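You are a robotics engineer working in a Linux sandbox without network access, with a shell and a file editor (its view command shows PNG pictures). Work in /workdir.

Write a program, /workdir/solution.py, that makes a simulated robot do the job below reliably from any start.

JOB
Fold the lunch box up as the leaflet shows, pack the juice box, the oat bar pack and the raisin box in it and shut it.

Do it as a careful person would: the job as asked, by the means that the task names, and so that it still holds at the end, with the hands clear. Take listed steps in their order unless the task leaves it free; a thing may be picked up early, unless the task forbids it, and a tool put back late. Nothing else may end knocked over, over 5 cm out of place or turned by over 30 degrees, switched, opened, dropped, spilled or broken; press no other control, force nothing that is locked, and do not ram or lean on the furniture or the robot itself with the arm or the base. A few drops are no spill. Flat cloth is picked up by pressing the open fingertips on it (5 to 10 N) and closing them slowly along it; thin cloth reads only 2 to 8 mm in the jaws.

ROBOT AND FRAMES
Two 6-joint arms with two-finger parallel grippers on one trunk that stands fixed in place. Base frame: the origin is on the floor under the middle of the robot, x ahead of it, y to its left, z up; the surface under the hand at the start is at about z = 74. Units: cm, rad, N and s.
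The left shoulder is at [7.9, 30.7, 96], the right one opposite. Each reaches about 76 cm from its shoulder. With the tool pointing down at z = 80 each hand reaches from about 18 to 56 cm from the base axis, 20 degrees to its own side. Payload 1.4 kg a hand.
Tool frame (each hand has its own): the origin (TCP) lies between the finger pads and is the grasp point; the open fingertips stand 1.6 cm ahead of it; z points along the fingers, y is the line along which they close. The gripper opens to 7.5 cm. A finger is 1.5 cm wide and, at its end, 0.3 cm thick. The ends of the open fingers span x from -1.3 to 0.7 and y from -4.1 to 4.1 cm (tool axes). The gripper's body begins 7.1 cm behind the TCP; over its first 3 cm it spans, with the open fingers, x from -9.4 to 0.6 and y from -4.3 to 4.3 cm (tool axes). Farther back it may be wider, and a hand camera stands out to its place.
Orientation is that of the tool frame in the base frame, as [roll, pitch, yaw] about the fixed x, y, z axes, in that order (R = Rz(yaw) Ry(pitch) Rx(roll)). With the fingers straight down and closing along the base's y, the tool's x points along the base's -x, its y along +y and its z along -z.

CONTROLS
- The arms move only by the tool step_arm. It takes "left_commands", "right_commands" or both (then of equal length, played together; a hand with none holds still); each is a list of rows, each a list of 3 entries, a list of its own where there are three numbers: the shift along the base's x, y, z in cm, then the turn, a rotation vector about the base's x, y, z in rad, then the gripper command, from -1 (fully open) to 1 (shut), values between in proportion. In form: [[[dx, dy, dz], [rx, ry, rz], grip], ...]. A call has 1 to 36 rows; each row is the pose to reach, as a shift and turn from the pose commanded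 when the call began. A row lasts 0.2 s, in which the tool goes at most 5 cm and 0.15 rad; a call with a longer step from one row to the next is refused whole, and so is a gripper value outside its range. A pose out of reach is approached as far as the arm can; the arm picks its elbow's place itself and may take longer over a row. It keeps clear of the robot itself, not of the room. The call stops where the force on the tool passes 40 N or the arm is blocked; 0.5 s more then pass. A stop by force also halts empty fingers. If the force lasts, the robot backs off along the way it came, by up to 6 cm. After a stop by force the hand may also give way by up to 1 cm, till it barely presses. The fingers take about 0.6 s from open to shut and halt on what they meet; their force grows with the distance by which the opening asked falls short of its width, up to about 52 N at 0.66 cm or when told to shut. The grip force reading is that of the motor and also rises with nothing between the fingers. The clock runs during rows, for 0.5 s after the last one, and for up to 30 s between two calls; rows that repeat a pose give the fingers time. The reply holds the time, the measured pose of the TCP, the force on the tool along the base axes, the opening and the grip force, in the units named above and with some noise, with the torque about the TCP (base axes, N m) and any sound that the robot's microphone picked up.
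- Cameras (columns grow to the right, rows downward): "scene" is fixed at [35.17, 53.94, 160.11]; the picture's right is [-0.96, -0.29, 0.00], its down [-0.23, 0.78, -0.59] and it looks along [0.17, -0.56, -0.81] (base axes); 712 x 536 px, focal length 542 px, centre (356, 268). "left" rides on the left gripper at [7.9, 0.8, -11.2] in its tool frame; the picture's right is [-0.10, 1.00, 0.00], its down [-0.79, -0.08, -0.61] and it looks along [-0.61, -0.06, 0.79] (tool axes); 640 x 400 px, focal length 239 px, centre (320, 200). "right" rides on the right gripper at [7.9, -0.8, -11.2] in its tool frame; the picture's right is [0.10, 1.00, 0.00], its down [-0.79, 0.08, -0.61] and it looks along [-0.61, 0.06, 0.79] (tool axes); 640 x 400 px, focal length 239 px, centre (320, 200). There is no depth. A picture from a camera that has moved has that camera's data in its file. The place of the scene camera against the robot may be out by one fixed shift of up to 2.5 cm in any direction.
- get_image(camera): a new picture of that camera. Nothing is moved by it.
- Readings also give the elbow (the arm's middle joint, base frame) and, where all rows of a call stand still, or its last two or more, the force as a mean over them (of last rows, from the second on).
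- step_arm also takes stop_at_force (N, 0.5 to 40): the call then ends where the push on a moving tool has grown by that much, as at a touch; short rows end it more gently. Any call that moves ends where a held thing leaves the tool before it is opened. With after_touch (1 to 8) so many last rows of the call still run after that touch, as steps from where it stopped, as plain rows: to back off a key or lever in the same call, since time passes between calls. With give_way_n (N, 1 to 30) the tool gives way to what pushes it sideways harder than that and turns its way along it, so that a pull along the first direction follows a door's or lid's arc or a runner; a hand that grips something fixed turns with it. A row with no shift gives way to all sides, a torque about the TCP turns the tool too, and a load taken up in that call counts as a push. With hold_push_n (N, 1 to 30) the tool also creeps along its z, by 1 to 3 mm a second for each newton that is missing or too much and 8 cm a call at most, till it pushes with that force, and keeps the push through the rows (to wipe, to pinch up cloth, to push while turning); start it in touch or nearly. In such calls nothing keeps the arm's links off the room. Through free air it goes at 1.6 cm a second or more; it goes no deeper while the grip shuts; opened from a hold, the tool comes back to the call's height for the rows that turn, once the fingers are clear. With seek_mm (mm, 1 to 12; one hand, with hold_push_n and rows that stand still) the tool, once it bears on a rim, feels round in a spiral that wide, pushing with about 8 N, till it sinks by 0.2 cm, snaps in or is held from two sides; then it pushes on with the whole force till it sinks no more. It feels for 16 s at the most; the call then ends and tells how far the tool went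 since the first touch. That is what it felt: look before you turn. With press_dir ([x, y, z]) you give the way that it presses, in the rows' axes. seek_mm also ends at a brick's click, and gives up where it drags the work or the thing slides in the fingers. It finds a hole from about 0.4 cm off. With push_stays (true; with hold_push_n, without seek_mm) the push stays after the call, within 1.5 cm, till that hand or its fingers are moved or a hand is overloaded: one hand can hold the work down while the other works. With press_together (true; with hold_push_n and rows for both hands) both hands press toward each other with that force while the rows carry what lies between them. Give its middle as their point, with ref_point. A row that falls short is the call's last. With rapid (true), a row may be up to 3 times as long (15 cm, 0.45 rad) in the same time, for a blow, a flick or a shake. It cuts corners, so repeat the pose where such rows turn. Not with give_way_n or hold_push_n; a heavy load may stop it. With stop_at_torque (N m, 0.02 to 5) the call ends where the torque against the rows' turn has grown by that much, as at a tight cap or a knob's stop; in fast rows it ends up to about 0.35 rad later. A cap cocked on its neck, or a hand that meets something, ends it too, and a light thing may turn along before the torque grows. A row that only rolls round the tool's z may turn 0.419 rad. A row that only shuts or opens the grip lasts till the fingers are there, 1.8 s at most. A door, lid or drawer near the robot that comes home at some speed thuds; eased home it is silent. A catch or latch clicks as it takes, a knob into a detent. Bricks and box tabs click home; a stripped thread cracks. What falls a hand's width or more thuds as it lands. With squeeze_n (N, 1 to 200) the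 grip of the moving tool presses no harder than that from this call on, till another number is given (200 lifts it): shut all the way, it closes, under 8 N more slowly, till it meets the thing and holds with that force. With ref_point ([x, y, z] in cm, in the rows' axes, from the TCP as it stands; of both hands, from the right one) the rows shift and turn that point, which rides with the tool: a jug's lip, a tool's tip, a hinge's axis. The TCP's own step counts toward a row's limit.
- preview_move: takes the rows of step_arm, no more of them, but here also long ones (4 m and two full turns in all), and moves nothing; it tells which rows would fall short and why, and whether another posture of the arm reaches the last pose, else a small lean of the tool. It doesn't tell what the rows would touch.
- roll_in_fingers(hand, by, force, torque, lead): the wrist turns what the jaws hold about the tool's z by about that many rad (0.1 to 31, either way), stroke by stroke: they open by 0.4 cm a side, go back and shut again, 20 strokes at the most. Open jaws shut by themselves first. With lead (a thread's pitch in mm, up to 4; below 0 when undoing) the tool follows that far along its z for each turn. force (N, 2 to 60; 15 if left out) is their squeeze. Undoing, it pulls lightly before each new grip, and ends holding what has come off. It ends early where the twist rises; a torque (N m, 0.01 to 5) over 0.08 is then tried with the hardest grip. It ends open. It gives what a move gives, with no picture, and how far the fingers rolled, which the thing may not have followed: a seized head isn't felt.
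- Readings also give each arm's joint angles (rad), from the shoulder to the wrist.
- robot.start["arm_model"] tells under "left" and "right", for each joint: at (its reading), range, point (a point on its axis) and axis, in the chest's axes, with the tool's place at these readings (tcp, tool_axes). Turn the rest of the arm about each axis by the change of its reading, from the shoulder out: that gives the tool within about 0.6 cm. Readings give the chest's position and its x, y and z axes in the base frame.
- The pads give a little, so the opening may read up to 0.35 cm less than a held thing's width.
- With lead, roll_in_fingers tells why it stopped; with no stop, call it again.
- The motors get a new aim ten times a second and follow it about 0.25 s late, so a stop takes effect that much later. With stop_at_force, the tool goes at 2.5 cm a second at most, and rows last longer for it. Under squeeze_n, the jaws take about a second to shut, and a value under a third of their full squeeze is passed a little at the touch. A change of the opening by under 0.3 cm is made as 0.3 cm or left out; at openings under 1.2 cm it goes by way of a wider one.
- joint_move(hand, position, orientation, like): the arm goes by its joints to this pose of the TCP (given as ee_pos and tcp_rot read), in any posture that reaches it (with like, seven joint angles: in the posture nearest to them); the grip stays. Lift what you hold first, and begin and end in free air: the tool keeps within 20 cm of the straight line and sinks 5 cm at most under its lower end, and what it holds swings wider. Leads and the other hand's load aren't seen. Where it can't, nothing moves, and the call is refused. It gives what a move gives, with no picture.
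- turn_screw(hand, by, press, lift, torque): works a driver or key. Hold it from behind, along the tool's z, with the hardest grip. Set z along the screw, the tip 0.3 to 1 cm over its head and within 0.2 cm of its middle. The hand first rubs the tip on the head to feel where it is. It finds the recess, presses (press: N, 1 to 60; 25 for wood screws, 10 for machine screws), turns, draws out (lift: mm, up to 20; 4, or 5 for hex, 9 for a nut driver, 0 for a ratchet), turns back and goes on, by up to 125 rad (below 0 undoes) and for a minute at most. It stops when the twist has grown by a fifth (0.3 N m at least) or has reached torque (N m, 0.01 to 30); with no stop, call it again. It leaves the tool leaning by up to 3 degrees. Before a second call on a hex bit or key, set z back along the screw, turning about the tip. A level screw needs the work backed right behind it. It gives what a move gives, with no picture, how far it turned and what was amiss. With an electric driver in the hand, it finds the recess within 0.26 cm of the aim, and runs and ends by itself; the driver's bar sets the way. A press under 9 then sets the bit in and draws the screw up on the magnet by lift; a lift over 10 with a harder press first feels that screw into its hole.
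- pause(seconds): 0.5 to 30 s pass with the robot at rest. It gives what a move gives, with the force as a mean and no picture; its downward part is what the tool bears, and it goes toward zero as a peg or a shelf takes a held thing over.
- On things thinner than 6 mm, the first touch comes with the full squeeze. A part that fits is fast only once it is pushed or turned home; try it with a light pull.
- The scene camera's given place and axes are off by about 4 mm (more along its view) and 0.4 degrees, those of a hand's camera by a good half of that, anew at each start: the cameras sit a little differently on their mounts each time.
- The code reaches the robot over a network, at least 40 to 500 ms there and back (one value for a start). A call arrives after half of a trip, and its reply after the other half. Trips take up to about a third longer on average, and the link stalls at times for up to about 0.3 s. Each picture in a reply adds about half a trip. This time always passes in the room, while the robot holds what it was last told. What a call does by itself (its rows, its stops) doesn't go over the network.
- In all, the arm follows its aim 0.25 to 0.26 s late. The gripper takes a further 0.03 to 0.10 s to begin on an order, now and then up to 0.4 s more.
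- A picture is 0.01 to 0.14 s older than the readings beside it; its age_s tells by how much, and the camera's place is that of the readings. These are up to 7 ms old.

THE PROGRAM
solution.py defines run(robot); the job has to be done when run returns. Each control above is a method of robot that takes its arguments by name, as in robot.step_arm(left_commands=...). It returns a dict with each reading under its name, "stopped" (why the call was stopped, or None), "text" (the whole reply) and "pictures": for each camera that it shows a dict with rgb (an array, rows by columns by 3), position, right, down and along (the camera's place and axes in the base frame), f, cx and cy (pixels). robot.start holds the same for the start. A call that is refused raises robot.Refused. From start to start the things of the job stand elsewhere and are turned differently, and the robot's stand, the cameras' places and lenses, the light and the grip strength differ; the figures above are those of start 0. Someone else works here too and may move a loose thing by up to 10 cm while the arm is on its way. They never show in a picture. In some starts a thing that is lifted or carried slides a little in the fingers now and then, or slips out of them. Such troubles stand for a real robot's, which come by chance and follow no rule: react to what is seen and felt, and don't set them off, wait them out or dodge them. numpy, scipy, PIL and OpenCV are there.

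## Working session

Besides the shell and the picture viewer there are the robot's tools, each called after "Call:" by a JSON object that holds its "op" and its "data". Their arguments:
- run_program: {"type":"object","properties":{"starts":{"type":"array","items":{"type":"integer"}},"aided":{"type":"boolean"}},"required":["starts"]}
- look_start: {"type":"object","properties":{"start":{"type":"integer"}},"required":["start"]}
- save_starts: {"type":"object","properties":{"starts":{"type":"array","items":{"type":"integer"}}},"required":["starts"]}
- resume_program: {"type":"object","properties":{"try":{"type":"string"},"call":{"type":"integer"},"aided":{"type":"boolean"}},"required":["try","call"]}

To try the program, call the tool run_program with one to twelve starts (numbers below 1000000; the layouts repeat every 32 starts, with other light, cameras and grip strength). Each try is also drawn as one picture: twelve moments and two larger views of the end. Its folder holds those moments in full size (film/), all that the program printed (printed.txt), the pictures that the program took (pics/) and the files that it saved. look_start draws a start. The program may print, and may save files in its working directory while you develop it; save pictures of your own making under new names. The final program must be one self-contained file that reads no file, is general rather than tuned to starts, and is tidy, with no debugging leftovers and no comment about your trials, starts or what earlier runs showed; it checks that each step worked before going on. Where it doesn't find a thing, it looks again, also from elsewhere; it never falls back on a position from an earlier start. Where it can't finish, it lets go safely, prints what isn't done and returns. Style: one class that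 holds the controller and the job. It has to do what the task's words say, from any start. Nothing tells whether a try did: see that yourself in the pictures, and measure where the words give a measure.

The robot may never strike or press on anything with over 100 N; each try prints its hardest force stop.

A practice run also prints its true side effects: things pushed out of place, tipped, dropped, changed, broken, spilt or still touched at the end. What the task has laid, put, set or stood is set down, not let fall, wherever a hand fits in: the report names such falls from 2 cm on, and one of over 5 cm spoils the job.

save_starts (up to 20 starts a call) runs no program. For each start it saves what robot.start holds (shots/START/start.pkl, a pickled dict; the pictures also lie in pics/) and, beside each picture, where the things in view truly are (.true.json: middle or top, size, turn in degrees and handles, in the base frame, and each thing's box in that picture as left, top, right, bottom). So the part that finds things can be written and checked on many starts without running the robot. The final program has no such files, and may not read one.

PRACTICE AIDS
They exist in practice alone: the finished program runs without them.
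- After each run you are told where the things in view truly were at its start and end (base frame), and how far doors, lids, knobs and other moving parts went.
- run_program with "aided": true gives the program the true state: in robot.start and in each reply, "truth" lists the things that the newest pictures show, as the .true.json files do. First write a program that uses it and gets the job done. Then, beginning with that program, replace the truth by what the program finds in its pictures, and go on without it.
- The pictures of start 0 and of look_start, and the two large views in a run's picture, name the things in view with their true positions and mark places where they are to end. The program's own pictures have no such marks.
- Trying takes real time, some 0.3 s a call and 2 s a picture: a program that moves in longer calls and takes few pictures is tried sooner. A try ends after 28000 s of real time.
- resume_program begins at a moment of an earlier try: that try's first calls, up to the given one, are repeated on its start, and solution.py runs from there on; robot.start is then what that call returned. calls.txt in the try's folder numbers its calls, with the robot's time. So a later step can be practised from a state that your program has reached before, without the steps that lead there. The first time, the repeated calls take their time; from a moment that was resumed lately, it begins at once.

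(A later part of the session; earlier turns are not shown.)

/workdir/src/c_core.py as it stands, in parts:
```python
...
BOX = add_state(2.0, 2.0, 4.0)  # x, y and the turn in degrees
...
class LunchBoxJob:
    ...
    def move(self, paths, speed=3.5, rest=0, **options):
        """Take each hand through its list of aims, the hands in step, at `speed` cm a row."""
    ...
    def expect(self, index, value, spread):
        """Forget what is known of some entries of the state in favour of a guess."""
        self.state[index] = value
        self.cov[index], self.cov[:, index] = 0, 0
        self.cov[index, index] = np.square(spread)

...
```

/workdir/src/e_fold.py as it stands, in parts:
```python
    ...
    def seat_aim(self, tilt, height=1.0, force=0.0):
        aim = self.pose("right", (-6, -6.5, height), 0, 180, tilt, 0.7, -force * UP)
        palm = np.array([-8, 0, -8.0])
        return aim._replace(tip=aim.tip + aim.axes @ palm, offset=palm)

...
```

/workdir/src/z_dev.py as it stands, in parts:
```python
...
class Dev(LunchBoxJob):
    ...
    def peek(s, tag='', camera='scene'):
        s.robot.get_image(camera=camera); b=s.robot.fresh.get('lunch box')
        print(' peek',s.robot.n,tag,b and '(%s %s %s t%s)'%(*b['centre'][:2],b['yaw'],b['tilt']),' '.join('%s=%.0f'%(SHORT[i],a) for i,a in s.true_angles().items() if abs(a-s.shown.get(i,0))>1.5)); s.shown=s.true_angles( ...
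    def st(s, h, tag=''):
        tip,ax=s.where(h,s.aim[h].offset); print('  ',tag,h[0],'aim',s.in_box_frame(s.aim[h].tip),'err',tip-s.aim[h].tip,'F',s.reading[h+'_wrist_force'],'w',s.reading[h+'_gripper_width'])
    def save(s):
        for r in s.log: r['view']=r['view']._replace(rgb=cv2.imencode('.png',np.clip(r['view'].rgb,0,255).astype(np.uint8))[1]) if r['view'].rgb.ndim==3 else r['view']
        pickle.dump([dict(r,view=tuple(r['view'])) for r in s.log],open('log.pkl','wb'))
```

Call:
{"op": "resume_program", "data": {"try": "058_start22", "call": 155, "aided": true}}

```text
start 22: the program ran to its end; ended at 511 s after 53 calls; force stops 0; side effects: lunch box front is still touched; lunch box inner is still touched; picture: runs/062_start22/film.png
truly, at the start (base frame, cm): lunch box middle [38.9, 14.1, 74.1], turned 13.0 degrees; juice box middle [52.2, -18.5, 75.5], turned -35.0 degrees; lunch box inside top [38.9, 14.2, 74.2], turned 13.0 degrees; oat bar pack middle [36.4, -24.3, 74.9], turned -127.0 degrees; raisin box middle [22.9, -16.9, 75.0], turned 37.0 degrees; lunch box left side middle [27.5, 11.4, 74.1], turned to -0.0 degrees (shut 90.0, open 0.0); lunch box left front ear middle [29.6, 2.3, 74.1], turned to -0.0 degrees (shut 90.0, open 0.0); lunch box left back ear middle [25.4, 20.6, 74.1], turned to 0.0 degrees (shut 90.0, open 0.0); lunch box front wall middle [41.1, 4.5, 74.1], turned to -0.0 degrees (shut 90.0, open 0.0); lunch box back wall middle [36.7, 23.6, 74.1], turned to -0.0 degrees (shut 90.0, open 0.0); lunch box wall top middle [41.9, 1.2, 74.1], turned to -0.0 degrees (shut 90.0, open 0.0); lunch box inner wall middle [42.6, -2.0, 74.1], turned to -0.0 degrees (shut 90.0, open 0.0); lunch box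 right side middle [50.3, 16.7, 74.1], turned to -0.0 degrees (shut 90.0, open 0.0); lunch box left lid wing middle [24.2, 30.8, 74.1], turned to 0.0 degrees (shut 90.0, open 0.0); lunch box lid middle [34.6, 32.8, 74.1], turned to 0.0 degrees (shut 90.0, open 0.0); lunch box right front ear middle [52.4, 7.5, 74.1], turned to -0.0 degrees (shut 90.0, open 0.0)
truly, at the end (base frame, cm): lunch box middle [39.0, 5.2, 74.1], turned 0.0 degrees; juice box middle [52.2, -18.5, 75.5], turned -35.0 degrees; lunch box inside top [39.0, 5.4, 74.2], turned 0.0 degrees; oat bar pack middle [36.4, -24.3, 74.9], turned -127.0 degrees; raisin box middle [22.9, -16.9, 75.0], turned 37.0 degrees; lunch box left front ear middle [33.2, -1.2, 77.3], turned to 90.0 degrees (shut 90.0, open 0.0); lunch box inner wall middle [38.9, -1.0, 77.5], turned to 124.9 degrees (shut 90.0, open 0.0); lunch box front wall middle [38.9, -1.5, 77.2], turned to 90.4 degrees (shut 90.0, open 0.0); lunch box left side middle [30.3, 5.3, 77.2], turned to 88.0 degrees (shut 90.0, open 0.0); lunch box wall top middle [38.9, -1.3, 80.4], turned to 54.5 degrees (shut 90.0, open 0.0); lunch box left back ear middle [33.3, 11.9, 77.3], turned to 86.2 degrees (shut 90.0, open 0.0); lunch box back wall middle [39.1, 15.1, 74.1], turned to -0.5 degrees (shut 90.0, open 0.0); lunch box right back ear middle [45.0, 12.5, 77.3], turned to 72.3 degrees (shut 90.0, open 0.0); lunch box right side middle [47.7, 5.2, 77.2], turned to 88.0 degrees (shut 90.0, open 0.0); lunch box right front ear middle [44.7, -1.3, 77.3], turned to 90.0 degrees (shut 90.0, open 0.0); lunch box lid middle [39.2, 24.5, 74.1], turned to 0.1 degrees (shut 90.0, open 0.0)
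truly, parts that move: lunch box left side turns from 90 (shut) to 0 (open) degrees: -0 at the start, -0 to 90.1 on the way, 88 at the end; lunch box left front ear turns from 90 (shut) to 0 (open) degrees: -0 at the start, -0 to 95.3 on the way, 90 at the end; lunch box left back ear turns from 90 (shut) to 0 (open) degrees: 0 at the start, 0 to 87.4 on the way, 86.2 at the end; lunch box front wall turns from 90 (shut) to 0 (open) degrees: -0 at the start, -0 to 90.5 on the way, 90.4 at the end; lunch box back wall turns from 90 (shut) to 0 (open) degrees: -0 at the start, -0.5 to 0.1 on the way, -0.5 at the end; lunch box wall top turns from 90 (shut) to 0 (open) degrees: -0 at the start, -1.4 to 54.5 on the way, 54.5 at the end; lunch box inner wall turns from 90 (shut) to 0 (open) degrees: -0 at the start, -0 to 125 on the way, 124.9 at the end; lunch box right side turns from 90 (shut) to 0 (open) degrees: -0 at the start, -0 to 88 on the way, 88 at the end
l 164 t 442.5
   pin (array([0. , 1.5, 0.2]), np.float64(2.01), -1, -66, 34)
    l aim [0.  1.5 0.2] err [-0.4  0.1 -0.2] F [-0.4, -1.0, 20.2] w 0.0
 look 170 r 108/159 box [38.5  5.   0. ] (38.6 5.1 0.0 t0) S-=89
   stroke 9.5 5.1
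    r aim [  0.  -18.3   4.6] err [0.9 5.1 0. ] F [-0.1, -0.6, -1.0] w 7.51
 peek 174  (38.6 5.2 0.0 t0) S-=89 Eb-=87
   stroke 7 1.2
    r aim [ -0.  -16.7   7.1] err [ 0.   1.2 -0.2] F [4.3, 0.0, -0.9] w 7.51
 peek 179  (38.6 5.2 0.0 t0) F=15 R=16 I=34
 look 182 r 136/179 box [38.5  5.   0.1] (38.6 5.2 0.0 t0) F=1 R=2 I=13
== caught call 182 t 480.5
    r aim [-6.  -6.5  7.8] err [-0.1  0.3  0.3] F [0.7, -2.1, -1.5] w 6.05
 peek 185 up (38.6 5.2 0.0 t0) Ef-=89 Ef+=89 F=87 R=9 I=21
   push [0.1 1.2 0.1]
    r aim [-6.  -4.4  8.9] err [-0.  -0.2 -0.4] F [-0.8, -1.3, -0.6] w 6.93
 peek 188  (38.6 5.2 0.0 t0) Ef-=91 Ef+=91 F=90 R=14 I=28
   push [ 0.1  1.3 -0.5]
    r aim [-6.  -3.4  7.7] err [-0.  -0.1  0.1] F [-2.7, -2.5, 1.6] w 6.95
 peek 190  (38.6 5.2 0.0 t0) Ef-=95 R=28 I=36
   push [ 0.2  0.9 -0.7]
    r aim [-6.  -2.9  6.5] err [0.1 0.2 0.4] F [-1.0, -3.1, 2.2] w 6.19
 peek 192  (38.6 5.2 0.0 t0) Ef+=95 R=46 I=38
   push [-0.1 -0.2 -1.7]
    r aim [-6.  -2.9  5.2] err [0.1 0.1 0.4] F [-0.1, 0.0, 3.0] w 5.51
 peek 195  (38.6 5.2 0.0 t0) Ef-=91 R=41 I=64
   push [-0.2 -0.8 -1.9]
    r aim [-6.  -3.3  4.2] err [0.1 0.2 0.3] F [0.0, -0.4, 2.4] w 4.52
 peek 197  (38.6 5.2 0.0 t0) Ef+=90 R=38 I=86
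   push [-0.5 -1.8 -2.5]
    r aim [-6.  -4.   3.3] err [0.1 0.1 0.2] F [-0.7, -0.1, 2.9] w 3.44
 peek 200  (38.6 5.2 0.0 t0) I=103
   ! 201 {'stopped': 'stopped in row 1 (right hand): the held thing left the tool; the commanded pose is now the measured one', 'stopped in row 1 (right hand)': 'the held thing left the tool; the commanded pos
   ! 202 {'stopped': 'stopped in row 1 (right hand): the held thing left the tool; the commanded pose is now the measured one', 'stopped in row 1 (right hand)': 'the held thing left the tool; the commanded pos
   push [ 0.1  0.4 -1. ]
    r aim [-6.  -4.9  2.7] err [ 0.1 -0.1 -0.5] F [-0.8, 0.8, 0.1] w 2.23
 peek 206  (38.9 4.7 0.0 t0) S+=88 Eb+=72 I=122
   ! 207 {'stopped': 'stopped in row 5 (right hand): the held thing left the tool; the commanded pose is now the measured one', 'stopped in row 5 (right hand)': 'the held thing left the tool; the commanded pos
    r aim [-6.  -6.2  1.8] err [0. 0. 0.] F [0.1, 0.4, -0.8] w 0.61
 peek 208 pinch (39.0 5.2 -1.0 t0) R=54 I=125
== pinched call 208 t 510.5
```

```bash
cd /workdir; cat > dev/f4.py <<'E'
def run(robot):
    j=Dev(robot,'/workdir/runs/062_start22/ck_pinched.pkl'); j.use_truth=True; j.edge=19; h='right'
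    try:
        j.expect(BOX,(38.9,5.1,-.5),(.2,.2,.5))
        def A(t,hh=1,F=0): return j.seat_aim(t,hh,F)._replace(opening=.8)
        for t in (8,14,18,22,26):
            j.move({h:[A(t,.8)]},speed=1,rest=1); j.st(h); j.peek(t,h)
        for F in (5,10,15,20,25):
            j.move({h:[A(24,.8,F)]},speed=1,rest=1); j.st(h); j.peek(F,h)
        j.peek('','left'); j.peek()
        j.move({h:[A(24,.8)._replace(opening=2),A(24,9)._replace(opening=2)]},speed=1.5,rest=1); j.peek('',h)
    finally: j.save()
E
./mk f4
```

```text
(no output)
```

Call:
{"op": "resume_program", "data": {"try": "062_start22", "call": 208, "aided": true}}

```text
start 22: the program ran to its end; ended at 532 s after 24 calls; force stops 0; side effects: none; picture: runs/063_start22/film.png
truly, at the start (base frame, cm): lunch box middle [38.9, 14.1, 74.1], turned 13.0 degrees; juice box middle [52.2, -18.5, 75.5], turned -35.0 degrees; lunch box inside top [38.9, 14.2, 74.2], turned 13.0 degrees; oat bar pack middle [36.4, -24.3, 74.9], turned -127.0 degrees; raisin box middle [22.9, -16.9, 75.0], turned 37.0 degrees; lunch box left side middle [27.5, 11.4, 74.1], turned to -0.0 degrees (shut 90.0, open 0.0); lunch box left front ear middle [29.6, 2.3, 74.1], turned to -0.0 degrees (shut 90.0, open 0.0); lunch box left back ear middle [25.4, 20.6, 74.1], turned to 0.0 degrees (shut 90.0, open 0.0); lunch box front wall middle [41.1, 4.5, 74.1], turned to -0.0 degrees (shut 90.0, open 0.0); lunch box back wall middle [36.7, 23.6, 74.1], turned to -0.0 degrees (shut 90.0, open 0.0); lunch box wall top middle [41.9, 1.2, 74.1], turned to -0.0 degrees (shut 90.0, open 0.0); lunch box inner wall middle [42.6, -2.0, 74.1], turned to -0.0 degrees (shut 90.0, open 0.0); lunch box right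 side middle [50.3, 16.7, 74.1], turned to -0.0 degrees (shut 90.0, open 0.0); lunch box left lid wing middle [24.2, 30.8, 74.1], turned to 0.0 degrees (shut 90.0, open 0.0); lunch box lid middle [34.6, 32.8, 74.1], turned to 0.0 degrees (shut 90.0, open 0.0); lunch box right front ear middle [52.4, 7.5, 74.1], turned to -0.0 degrees (shut 90.0, open 0.0)
truly, at the end (base frame, cm): lunch box middle [39.1, 5.1, 74.1], turned 4.0 degrees; juice box middle [52.2, -18.5, 75.5], turned -35.0 degrees; oat bar pack middle [36.4, -24.3, 74.9], turned -127.0 degrees; raisin box middle [22.9, -16.9, 75.0], turned 37.0 degrees; lunch box left front ear middle [33.8, -1.9, 77.2], turned to 87.0 degrees (shut 90.0, open 0.0); lunch box left back ear middle [32.9, 11.4, 77.2], turned to 85.2 degrees (shut 90.0, open 0.0); lunch box inner wall middle [39.6, -2.5, 80.4], turned to 71.2 degrees (shut 90.0, open 0.0); lunch box back wall middle [38.4, 14.9, 74.1], turned to -0.0 degrees (shut 90.0, open 0.0); lunch box right back ear middle [44.6, 12.9, 77.3], turned to 72.4 degrees (shut 90.0, open 0.0); lunch box left side middle [30.4, 4.5, 77.2], turned to 88.8 degrees (shut 90.0, open 0.0); lunch box wall top middle [39.8, -5.4, 79.2], turned to 38.8 degrees (shut 90.0, open 0.0); lunch box right side middle [47.8, 5.7, 77.2], turned to 86.5 degrees (shut 90.0, open 0.0); lunch box front wall middle [39.7, -3.5, 76.5], turned to 51.6 degrees (shut 90.0, open 0.0); lunch box lid middle [37.8, 24.3, 74.1], turned to 0.0 degrees (shut 90.0, open 0.0); lunch box left lid wing middle [27.2, 24.0, 74.1], turned to 0.2 degrees (shut 90.0, open 0.0); lunch box right lid wing middle [48.3, 25.4, 74.1], turned to 0.7 degrees (shut 90.0, open 0.0)
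truly, parts that move: lunch box left side turns from 90 (shut) to 0 (open) degrees: -0 at the start, -0 to 90.1 on the way, 88.8 at the end; lunch box left front ear turns from 90 (shut) to 0 (open) degrees: -0 at the start, -0 to 95.3 on the way, 87 at the end; lunch box left back ear turns from 90 (shut) to 0 (open) degrees: 0 at the start, 0 to 87.4 on the way, 85.2 at the end; lunch box front wall turns from 90 (shut) to 0 (open) degrees: -0 at the start, -0 to 90.5 on the way, 51.6 at the end; lunch box back wall turns from 90 (shut) to 0 (open) degrees: -0 at the start, -0.5 to 0.1 on the way, -0 at the end; lunch box wall top turns from 90 (shut) to 0 (open) degrees: -0 at the start, -1.4 to 73.8 on the way, 38.8 at the end; lunch box inner wall turns from 90 (shut) to 0 (open) degrees: -0 at the start, -0 to 125 on the way, 71.2 at the end; lunch box right side turns from 90 (shut) to 0 (open) degrees: -0 at the start, -0 to 88.8 on the way, 86.5 at the end
    r aim [ 3.  -6.5  7.6] err [0.1 0.1 0.6] F [-1.0, -0.7, 3.2] w 0.77
 peek 210 8 (39.4 5.2 0.0 t0) 
    r aim [ 3.7 -6.5  6.6] err [ 0.1 -0.   0.4] F [-1.9, -1.8, 1.3] w 0.76
 peek 212 14 (39.4 5.1 0.0 t0) 
    r aim [ 4.1 -6.5  5.9] err [0.1 0.  1.1] F [-2.9, -1.0, 4.6] w 0.76
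 peek 214 18 (39.5 5.1 0.0 t1) 
    r aim [ 4.4 -6.5  5.2] err [0.1 0.1 1.8] F [-3.1, -1.3, 6.5] w 0.76
 peek 216 22 (39.8 5.2 0.0 t0) 
    r aim [ 4.6 -6.6  4.7] err [0.2 0.3 2.3] F [-3.0, -0.6, 8.5] w 0.77
 peek 218 26 (39.9 5.2 0.0 t0) I=122
    r aim [ 4.6 -6.5  4.9] err [0.1 0.3 2.2] F [-1.9, -0.9, 11.1] w 0.76
 peek 220 5 (39.9 5.2 0.0 t0) R=58 I=120
    r aim [ 4.6 -6.5  4.9] err [0.1 0.3 2. ] F [0.4, -0.1, 15.2] w 0.79
 peek 222 10 (39.9 5.2 0.0 t0) R=73 I=106
    r aim [ 4.6 -6.5  4.9] err [0.1 0.3 2. ] F [-2.4, -1.6, 21.9] w 0.77
 peek 224 15 (39.9 5.2 0.0 t0) 
    r aim [ 4.6 -6.5  4.9] err [0.1 0.3 1.9] F [-5.2, -2.4, 28.0] w 0.77
 peek 226 20 (39.9 5.2 0.0 t0) 
    r aim [ 4.6 -6.5  4.9] err [-0.1  0.   1.3] F [-3.6, -3.3, 30.8] w 0.77
 peek 228 25 (39.9 5.2 0.0 t0) 
 peek 229  (39.9 5.2 0.0 t0) 
 peek 230  (39.9 5.2 0.0 t0) 
 peek 232  (39.1 5.1 4.0 t0) S+=86 Ef-=87 F=52 R=39 I=71
```

```bash
cd /workdir; ls; ls src dev runs | head -120; wc -l src/*
```

```text
__pycache__
dev
mk
mont
pics
runs
shots
solution.py
src
start0
dev:
arms.py
body.py
body2.py
cal.pkl
coll.py
e1.py
e2.py
e3.py
e4.py
e5.py
f1.py
f2.py
f3.py
f4.py
f5.py
f6.py
f7.py
f8.py
geo0.py
kin.py
lib0.py
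off.py
opt.py
opt2.py
poses.pkl
scenes0.png
scenes1.png
scenes2.png
scenes3.png
showfit.py
span.py
stiff.py
t1.py
t10.py
t11.py
t12.py
t13.py
t2.py
t3.py
t4.py
t5.py
t6.py
t7.py
t8.py
top.py
v.png
vis.py

runs:
003_start6
004_start6
005_start6
006_start17
007_start17
008_start17
009_start17
010_start6
011_start6
012_start22
012_start6
013_start22
014_start22
015_start22
016_start22
017_start22
018_start22
019_start22
020_start22
021_start22
022_start22
023_start22
024_start22
025_start22
026_start22
027_start22
028_start22
029_start22
030_start22
031_start22
032_start22
033_start22
034_start22
035_start22
036_start22
037_start22
038_start22
039_start22
040_start22
041_start22
042_start22
043_start22
044_start22
045_start22
046_start22
047_start22
048_start22
049_start22
050_start22
051_start22
052_start22
053_start22
054_start22
055_start22
056_start22
057_start22
058_start22
059_start22
060_start22
061_start22
062_start22
063_start22

src:
a_geom.py
b_vis.py
c_core.py
d_job.py
e_fold.py
z_dev.py
  273 src/a_geom.py
  136 src/b_vis.py
  317 src/c_core.py
   23 src/d_job.py
  280 src/e_fold.py
   50 src/z_dev.py
 1079 total
```

```bash
cd /workdir; cat src/a_geom.py
```

```text
"""Fold the lunch box, pack the three snacks in it and shut it.

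Lengths are in cm. The box frame has its origin in the middle of the box's floor,
u across the blank, v towards the lid and w up. The hands' readings are off by
several degrees, so one Kalman filter estimates the arms' errors, the box's place
and its crease angles from pictures, and all moves are given in true coordinates.
"""
import re
from collections import namedtuple
from functools import partial
from itertools import product

import cv2
import numpy as np
from scipy.spatial.distance import cdist
from scipy.spatial.transform import Rotation

TABLE = 74.0
UP = np.array([0.0, 0.0, 1.0])
HANDS = ("left", "right")

# ---------------------------------------------------------------- arms

SIGN = {"left": 1, "right": -1}
OTHER = {"left": "right", "right": "left"}
JOINT_LOW = np.array([-2.583, -1.536, 0.035, -1.536, 0.035, -2.059])
JOINT_HIGH = np.array([3.019, 2.059, 3.054, 1.536, 3.107, 2.059])
STIFFNESS = np.array([8000, 8000, 8000, 1000, 1000, 1000])  # N cm / rad
FRICTION_LAG = np.radians([0.2, 0.3, 0.2, 0.18, 0.2, 0.2])
UPPER_ARM, FOREARM, FOREARM_BEND = 26.4, np.hypot(24.5, 6.0), np.arctan2(6.0, 24.5)
FLANGE = np.array([[0.0, 0, 1], [0, 1, 0], [-1, 0, 0]])
TIP = np.array([-0.1, 0.0, 1.6])  # the end of the fingers in the tool frame
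OPEN = 7.5
MOST_GIVE = 11.0  # an arm that trails its command by much more counts as blocked
SLIDE_PRESS = 5.0
UNDERCUT = 6.0
MIDDLE = 5.5  # v of the middle of the flat blank

NO_PUSH = np.zeros(3)

# Where the tip is to be, the tool's axes, the opening asked for and the force that the tip exerts.
# The tip is the point of the hand that lies at `offset` (tool frame) from the middle of the fingers' ends.
Aim = namedtuple("Aim", "tip axes opening push offset", defaults=(0.0, NO_PUSH, np.zeros(3)))
ACROSS = np.array([0.0, 1.0, 0.0])  # the line along which the fingers close


def raised(aim, height):
    return aim._replace(tip=aim.tip + height * UP)


def turn(axis, angle):
    c, s = np.cos(angle), np.sin(angle)
    i, j = (axis + 1) % 3, (axis + 2) % 3
    matrix = np.eye(3)
    matrix[i, i], matrix[i, j], matrix[j, i], matrix[j, j] = c, -s, s, c
    return matrix


def matrix_of(rotvec):
    return Rotation.from_rotvec(rotvec).as_matrix()


def rotvec_of(matrix):
    return Rotation.from_matrix(matrix).as_rotvec()


def heading(degrees):
    return np.array([np.cos(np.radians(degrees)), np.sin(np.radians(degrees)), 0.0])


def bearing(vector):
    return np.degrees(np.arctan2(vector[1], vector[0]))


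def wrap(degrees, period=360):
    return (degrees + period / 2) % period - period / 2


def shoulder(hand):
    return np.array([6.0, 30.0 * SIGN[hand], 96.0])


def leaning(towards, lean):
    return matrix_of(np.cross(heading(towards), UP) * np.radians(lean))


def tool_axes(facing, towards=0.0, lean=0.0):
    """The hand's camera looks along the bearing `facing`; the fingers point down, leaning `towards`."""
    return leaning(towards, lean) @ turn(2, np.radians(facing)) @ np.diag([-1.0, 1, -1])


def chain(hand, q):
    """The places of the shoulder, the elbow, the two wrist joints and the TCP, and the tool's axes."""
    s = SIGN[hand]
    axes = turn(2, -s * q[0])
    places = [shoulder(hand) + 2 * axes[:, 0]]
    for angle, link in ((q[1], (0, 0, UPPER_ARM)), (q[2] - np.pi / 2, (24.5, 0, 6)), (q[3], (7.4, 0, 0))):
        axes = axes @ turn(1, angle)
        places.append(places[-1] + axes @ link)
    axes = axes @ turn(2, s * (q[4] - np.pi / 2)) @ turn(0, -s * q[5])
    return places + [places[-1] + axes @ (16.63, 0, -4.4)], axes @ FLANGE


def forward(hand, q):
    places, axes = chain(hand, q)
    return places[-1], axes


def fingertip(place, axes, offset=0.0):
    return place + axes @ (TIP + offset)


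def tcp_of(aim):
    return aim.tip - fingertip(0, aim.axes, aim.offset)


def inverse(hand, place, axes):
    """The joint angles for a pose of the TCP, and how many cm of reach are to spare."""
    s = SIGN[hand]
    wrist = place - axes @ (4.4, 0, 16.63) - shoulder(hand)
    swing = np.arctan2(wrist[1], wrist[0])
    local = turn(2, -swing) @ axes @ FLANGE.T
    pitch, yaw = np.arctan2(-local[2, 0], local[0, 0]), np.arcsin(np.clip(local[1, 0], -1, 1))
    rest = (turn(1, pitch) @ turn(2, yaw)).T @ local
    out, up = np.hypot(*wrist[:2]) - 2 - 7.4 * np.cos(pitch), wrist[2] + 7.4 * np.sin(pitch)
    spare = UPPER_ARM + FOREARM - np.hypot(out, up)
    span = UPPER_ARM + FOREARM - max(spare, 0.05)
    lift = np.arccos(np.clip((UPPER_ARM**2 + span**2 - FOREARM**2) / (2 * UPPER_ARM * span), -1, 1))
    elbow = np.arccos(np.clip((UPPER_ARM**2 + FOREARM**2 - span**2) / (2 * UPPER_ARM * FOREARM), -1, 1))
    q1, q2 = np.pi / 2 - np.arctan2(up, out) - lift, np.pi - elbow + FOREARM_BEND
    roll = np.arctan2(rest[2, 1], rest[1, 1])
    return np.array([-s * swing, q1, q2, pitch - q1 - q2 + np.pi / 2, np.pi / 2 + s * yaw, -s * roll]), spare


def clear_of_trunk(hand, place, axes):
    """Whether the hand and its camera keep off the shoulder and the plate that it stands on."""
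    camera, body, wrist = place + np.array([(8.2, 0, -12), (-4.4, 0, -8), (-4.4, 0, -16.6)]) @ axes.T
    from_plate = [np.linalg.norm(np.maximum(0, (p[0] - 17, abs(p[1]) - 42.6, abs(p[2] - 82.1) - 4.6))) for p in (camera, body, place)]
    from_shoulder = np.linalg.norm(camera - shoulder(hand)), np.linalg.norm((wrist - shoulder(hand))[:2])
    return (np.r_[from_plate, from_shoulder] > (2.4, 7.7, 2.4, 10.2, 14.8)).all()


# The gripper as spheres (x, y, z, radius in the tool frame); a finger's y counts from its pad.
FINGER = np.array([(x, 0.6 * r, 1.6 - h, r) for h, flare, r in ((0.4, -0.6, 0.4), (2, -2.3, 0.5), (4, -4.2, 0.8), (6, -8.4, 1.2)) for x in np.linspace(0, flare, 1 + int(h))])
PALM = np.array(
    [(x, y, -8, 1.6) for x in (-8, -4.4, -1) for y in (-3, 0, 3)] + [(-4.4, 0, z, 3.3) for z in (-11.5, -14.5)] + [(x, 0, -12, 1.6) for x in (1, 3.5, 6, 8.2)]
)


def spheres(hand, aim):
    """The hand and the forearm as spheres; those of the arm include the margin that the robot keeps."""
    gripper = np.vstack([PALM] + [(FINGER + (0, aim.opening / 2, 0, 0)) * (1, s, 1, 1) for s in (-1, 1)])
    gripper[:, :3] = gripper[:, :3] @ aim.axes.T + tcp_of(aim)
    _, elbow, bend, wrist, _ = chain(hand, inverse(hand, tcp_of(aim), aim.axes)[0])[0]
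    across = np.cross(wrist - bend, np.cross(UP, wrist - shoulder(hand)))
    motor = wrist + np.outer((-3, 0, 3.6), across / np.linalg.norm(across))
    return np.vstack([gripper, np.c_[np.vstack([motor, np.linspace(elbow, bend, 7)]), np.full(10, 5.5)]])


def gap_between(a, b):
    return (cdist(a[:, :3], b[:, :3]) - a[:, 3:] - b[:, 3]).min()


def behind(balls, points, eye):
    """Which points are hidden from `eye` by one of the spheres."""
    balls = balls[np.linalg.norm(balls[:, :3] - eye, axis=1) > balls[:, 3] + 4]
    rays, centres = points - eye, balls[:, :3] - eye
    part = np.clip(rays @ centres.T / (rays**2).sum(1)[:, None], 0, 1)
    return (np.linalg.norm(part[..., None] * rays[:, None] - centres, axis=2) < balls[:, 3] + 0.2).any(1)


def jacobian(function, x, step=1e-4):
    at = function(x)
    return np.array([(function(x + d) - at) / step for d in np.eye(len(x)) * step]).T


# ---------------------------------------------------------------- the blank

Panel = namedtuple("Panel", "parent hinge outward outline")
PANELS = []


def add_panel(parent, hinge, outward, outline, su=1, sv=1):
    flip = np.array([su, sv], float)
    PANELS.append(Panel(parent, hinge * flip, outward * flip, outline * flip))
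    return len(PANELS) - 1


def symmetric(*half):
    return list(half) + [(-u, v) for u, v in half[::-1]]


FLOOR = add_panel(None, (0, 0), (0, 1), symmetric((8.6, -6.7), (8.6, 6.7)))
SIDE = {s: add_panel(FLOOR, (8.6, 0), (1, 0), [(8.6, -6.47), (14.8, -6.47), (14.8, 6.47), (8.6, 6.47)], s) for s in (-1, 1)}
EAR = {
    (s, t): add_panel(SIDE[s], (0, 6.47), (0, 1), [(8.8, 6.47), (14.68, 6.47), (14.68, 10.45), (13.7, 12.4), (8.8, 12.4)], s, t)
    for s in (-1, 1)
    for t in (-1, 1)
}
FRONT = add_panel(FLOOR, (0, -6.7), (0, -1), symmetric((8.6, -12.92), (8.6, -6.7)))
RIM = add_panel(FRONT, (0, -12.92), (0, -1), symmetric((8.4, -13.39), (8.4, -12.92)))
INNER = add_panel(RIM, (0, -13.39), (0, -1), symmetric((8.14, -19.52), (8.38, -13.39)))
BACK = add_panel(FLOOR, (0, 6.7), (0, 1), symmetric((8.6, 6.7), (8.6, 12.91)))
LID = add_panel(BACK, (0, 12.91), (0, 1), symmetric((8.25, 12.91), (8.25, 25.61)))
WING_OUTLINE = [(8.25, 13.3), (9.4, 13.6), (11.01, 15), (12.48, 17), (13.77, 19.7), (13.77, 23.2), (8.25, 25.3)]
WING = {s: add_panel(LID, (8.25, 0), (1, 0), WING_OUTLINE, s) for s in (-1, 1)}
FLAP = add_panel(LID, (0, 25.61), (0, 1), symmetric((7.88, 25.61), (6.65, 31.2)))


def panel_frames(angles):
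    """For each panel the turn and shift that carry it from the flat blank to its folded place."""
    turns, shifts = np.tile(np.eye(3), (len(PANELS), 1, 1)), np.tile([0, 0, 0.08], (len(PANELS), 1))
    for i, (parent, hinge, (a, b), _) in enumerate(PANELS[1:], 1):
        cross, angle, hinge = np.array([[0, 0, -a], [0, 0, -b], [a, b, 0]]), np.radians(angles[i]), np.append(hinge, 0)
        fold = np.eye(3) + np.sin(angle) * cross + (1 - np.cos(angle)) * cross @ cross
        turns[i], shifts[i] = turns[parent] @ fold, shifts[parent] + turns[parent] @ (hinge - fold @ hinge)
    return turns, shifts


def sample_outlines(spacing=0.6):
    """Points on the panels' edges (panel, is a crease, u, v, along, inward), and each panel's bounding lines."""
    samples, bounds = [], []
    for i, panel in enumerate(PANELS):
        lines = []
        for a, b in zip(panel.outline, np.roll(panel.outline, -1, 0)):
            length = np.linalg.norm(b - a)
            along = (b - a) / length
            inward = np.array([-along[1], along[0]])
            inward *= np.sign(inward @ (panel.outline.mean(0) - a))
            lines.append([*inward, -inward @ a])
            creases = [k for k, p in enumerate(PANELS) if k and i in (k, p.parent) and np.abs((np.array([a, b]) - p.hinge) @ p.outward).max() < 0.01]
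            count = max(1, int(length / spacing))
            if creases in ([], [i]):
                samples += [[i, len(creases), *(a + (b - a) * (k + 0.5) / count), *along, *inward] for k in range(count)]
        bounds.append(np.array(lines))
    samples += [[FLOOR, 0, s * u, -6.25, 1, 0, 0, 0] for s in (-1, 1) for u in np.arange(3.2, 6.4, 0.4)]  # the tabs' slots
    return np.array(samples), bounds


SAMPLES, PANEL_BOUNDS = sample_outlines()
SAMPLE_PANEL = SAMPLES[:, 0].astype(int)


def folded_samples(angles):
    turns, shifts = panel_frames(angles)
    plane = turns[SAMPLE_PANEL][:, :, :2]
    return np.einsum("nij,nj->ni", plane, SAMPLES[:, 2:4]) + shifts[SAMPLE_PANEL], np.einsum("nij,nj->ni", plane, SAMPLES[:, 4:6])


def in_sight(angles, points, eye):
    """Which samples show as an edge from `eye`: not on a flat crease and not behind another panel."""
    shown = (SAMPLES[:, 1] == 0) | (np.abs(angles[SAMPLE_PANEL]) > 30)
    distance = np.linalg.norm(points - eye, axis=1)
    for i, (axes, shift, bounds) in enumerate(zip(*panel_frames(angles), PANEL_BOUNDS)):
        e, p = (eye - shift) @ axes, (points - shift) @ axes
        part = e[2] / (e[2] - p[:, 2] + 1e-9)
        hit = e[:2] + part[:, None] * (p[:, :2] - e[:2])
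        inside = (hit @ bounds[:, :2].T + bounds[:, 2]).min(1) > -0.03
        shown &= ~(inside & (part > 0) & ((1 - part) * distance > 0.35) & (SAMPLE_PANEL != i))
    return shown


def gap_to_card(balls, angles):
    """The least distance from spheres (box frame) to the panels that stand off the table."""
    gaps = [np.inf]
    for axes, shift, bounds, panel in zip(*panel_frames(angles), PANEL_BOUNDS, PANELS):
        if (panel.outline @ axes[2, :2] + shift[2]).max() > 1:
            p = (balls[:, :3] - shift) @ axes
            beyond = np.maximum(0, -(p[:, :2] @ bounds[:, :2].T + bounds[:, 2]).min(1))
            gaps.append((np.hypot(beyond, p[:, 2]) - balls[:, 3]).min())
    return min(gaps)
```

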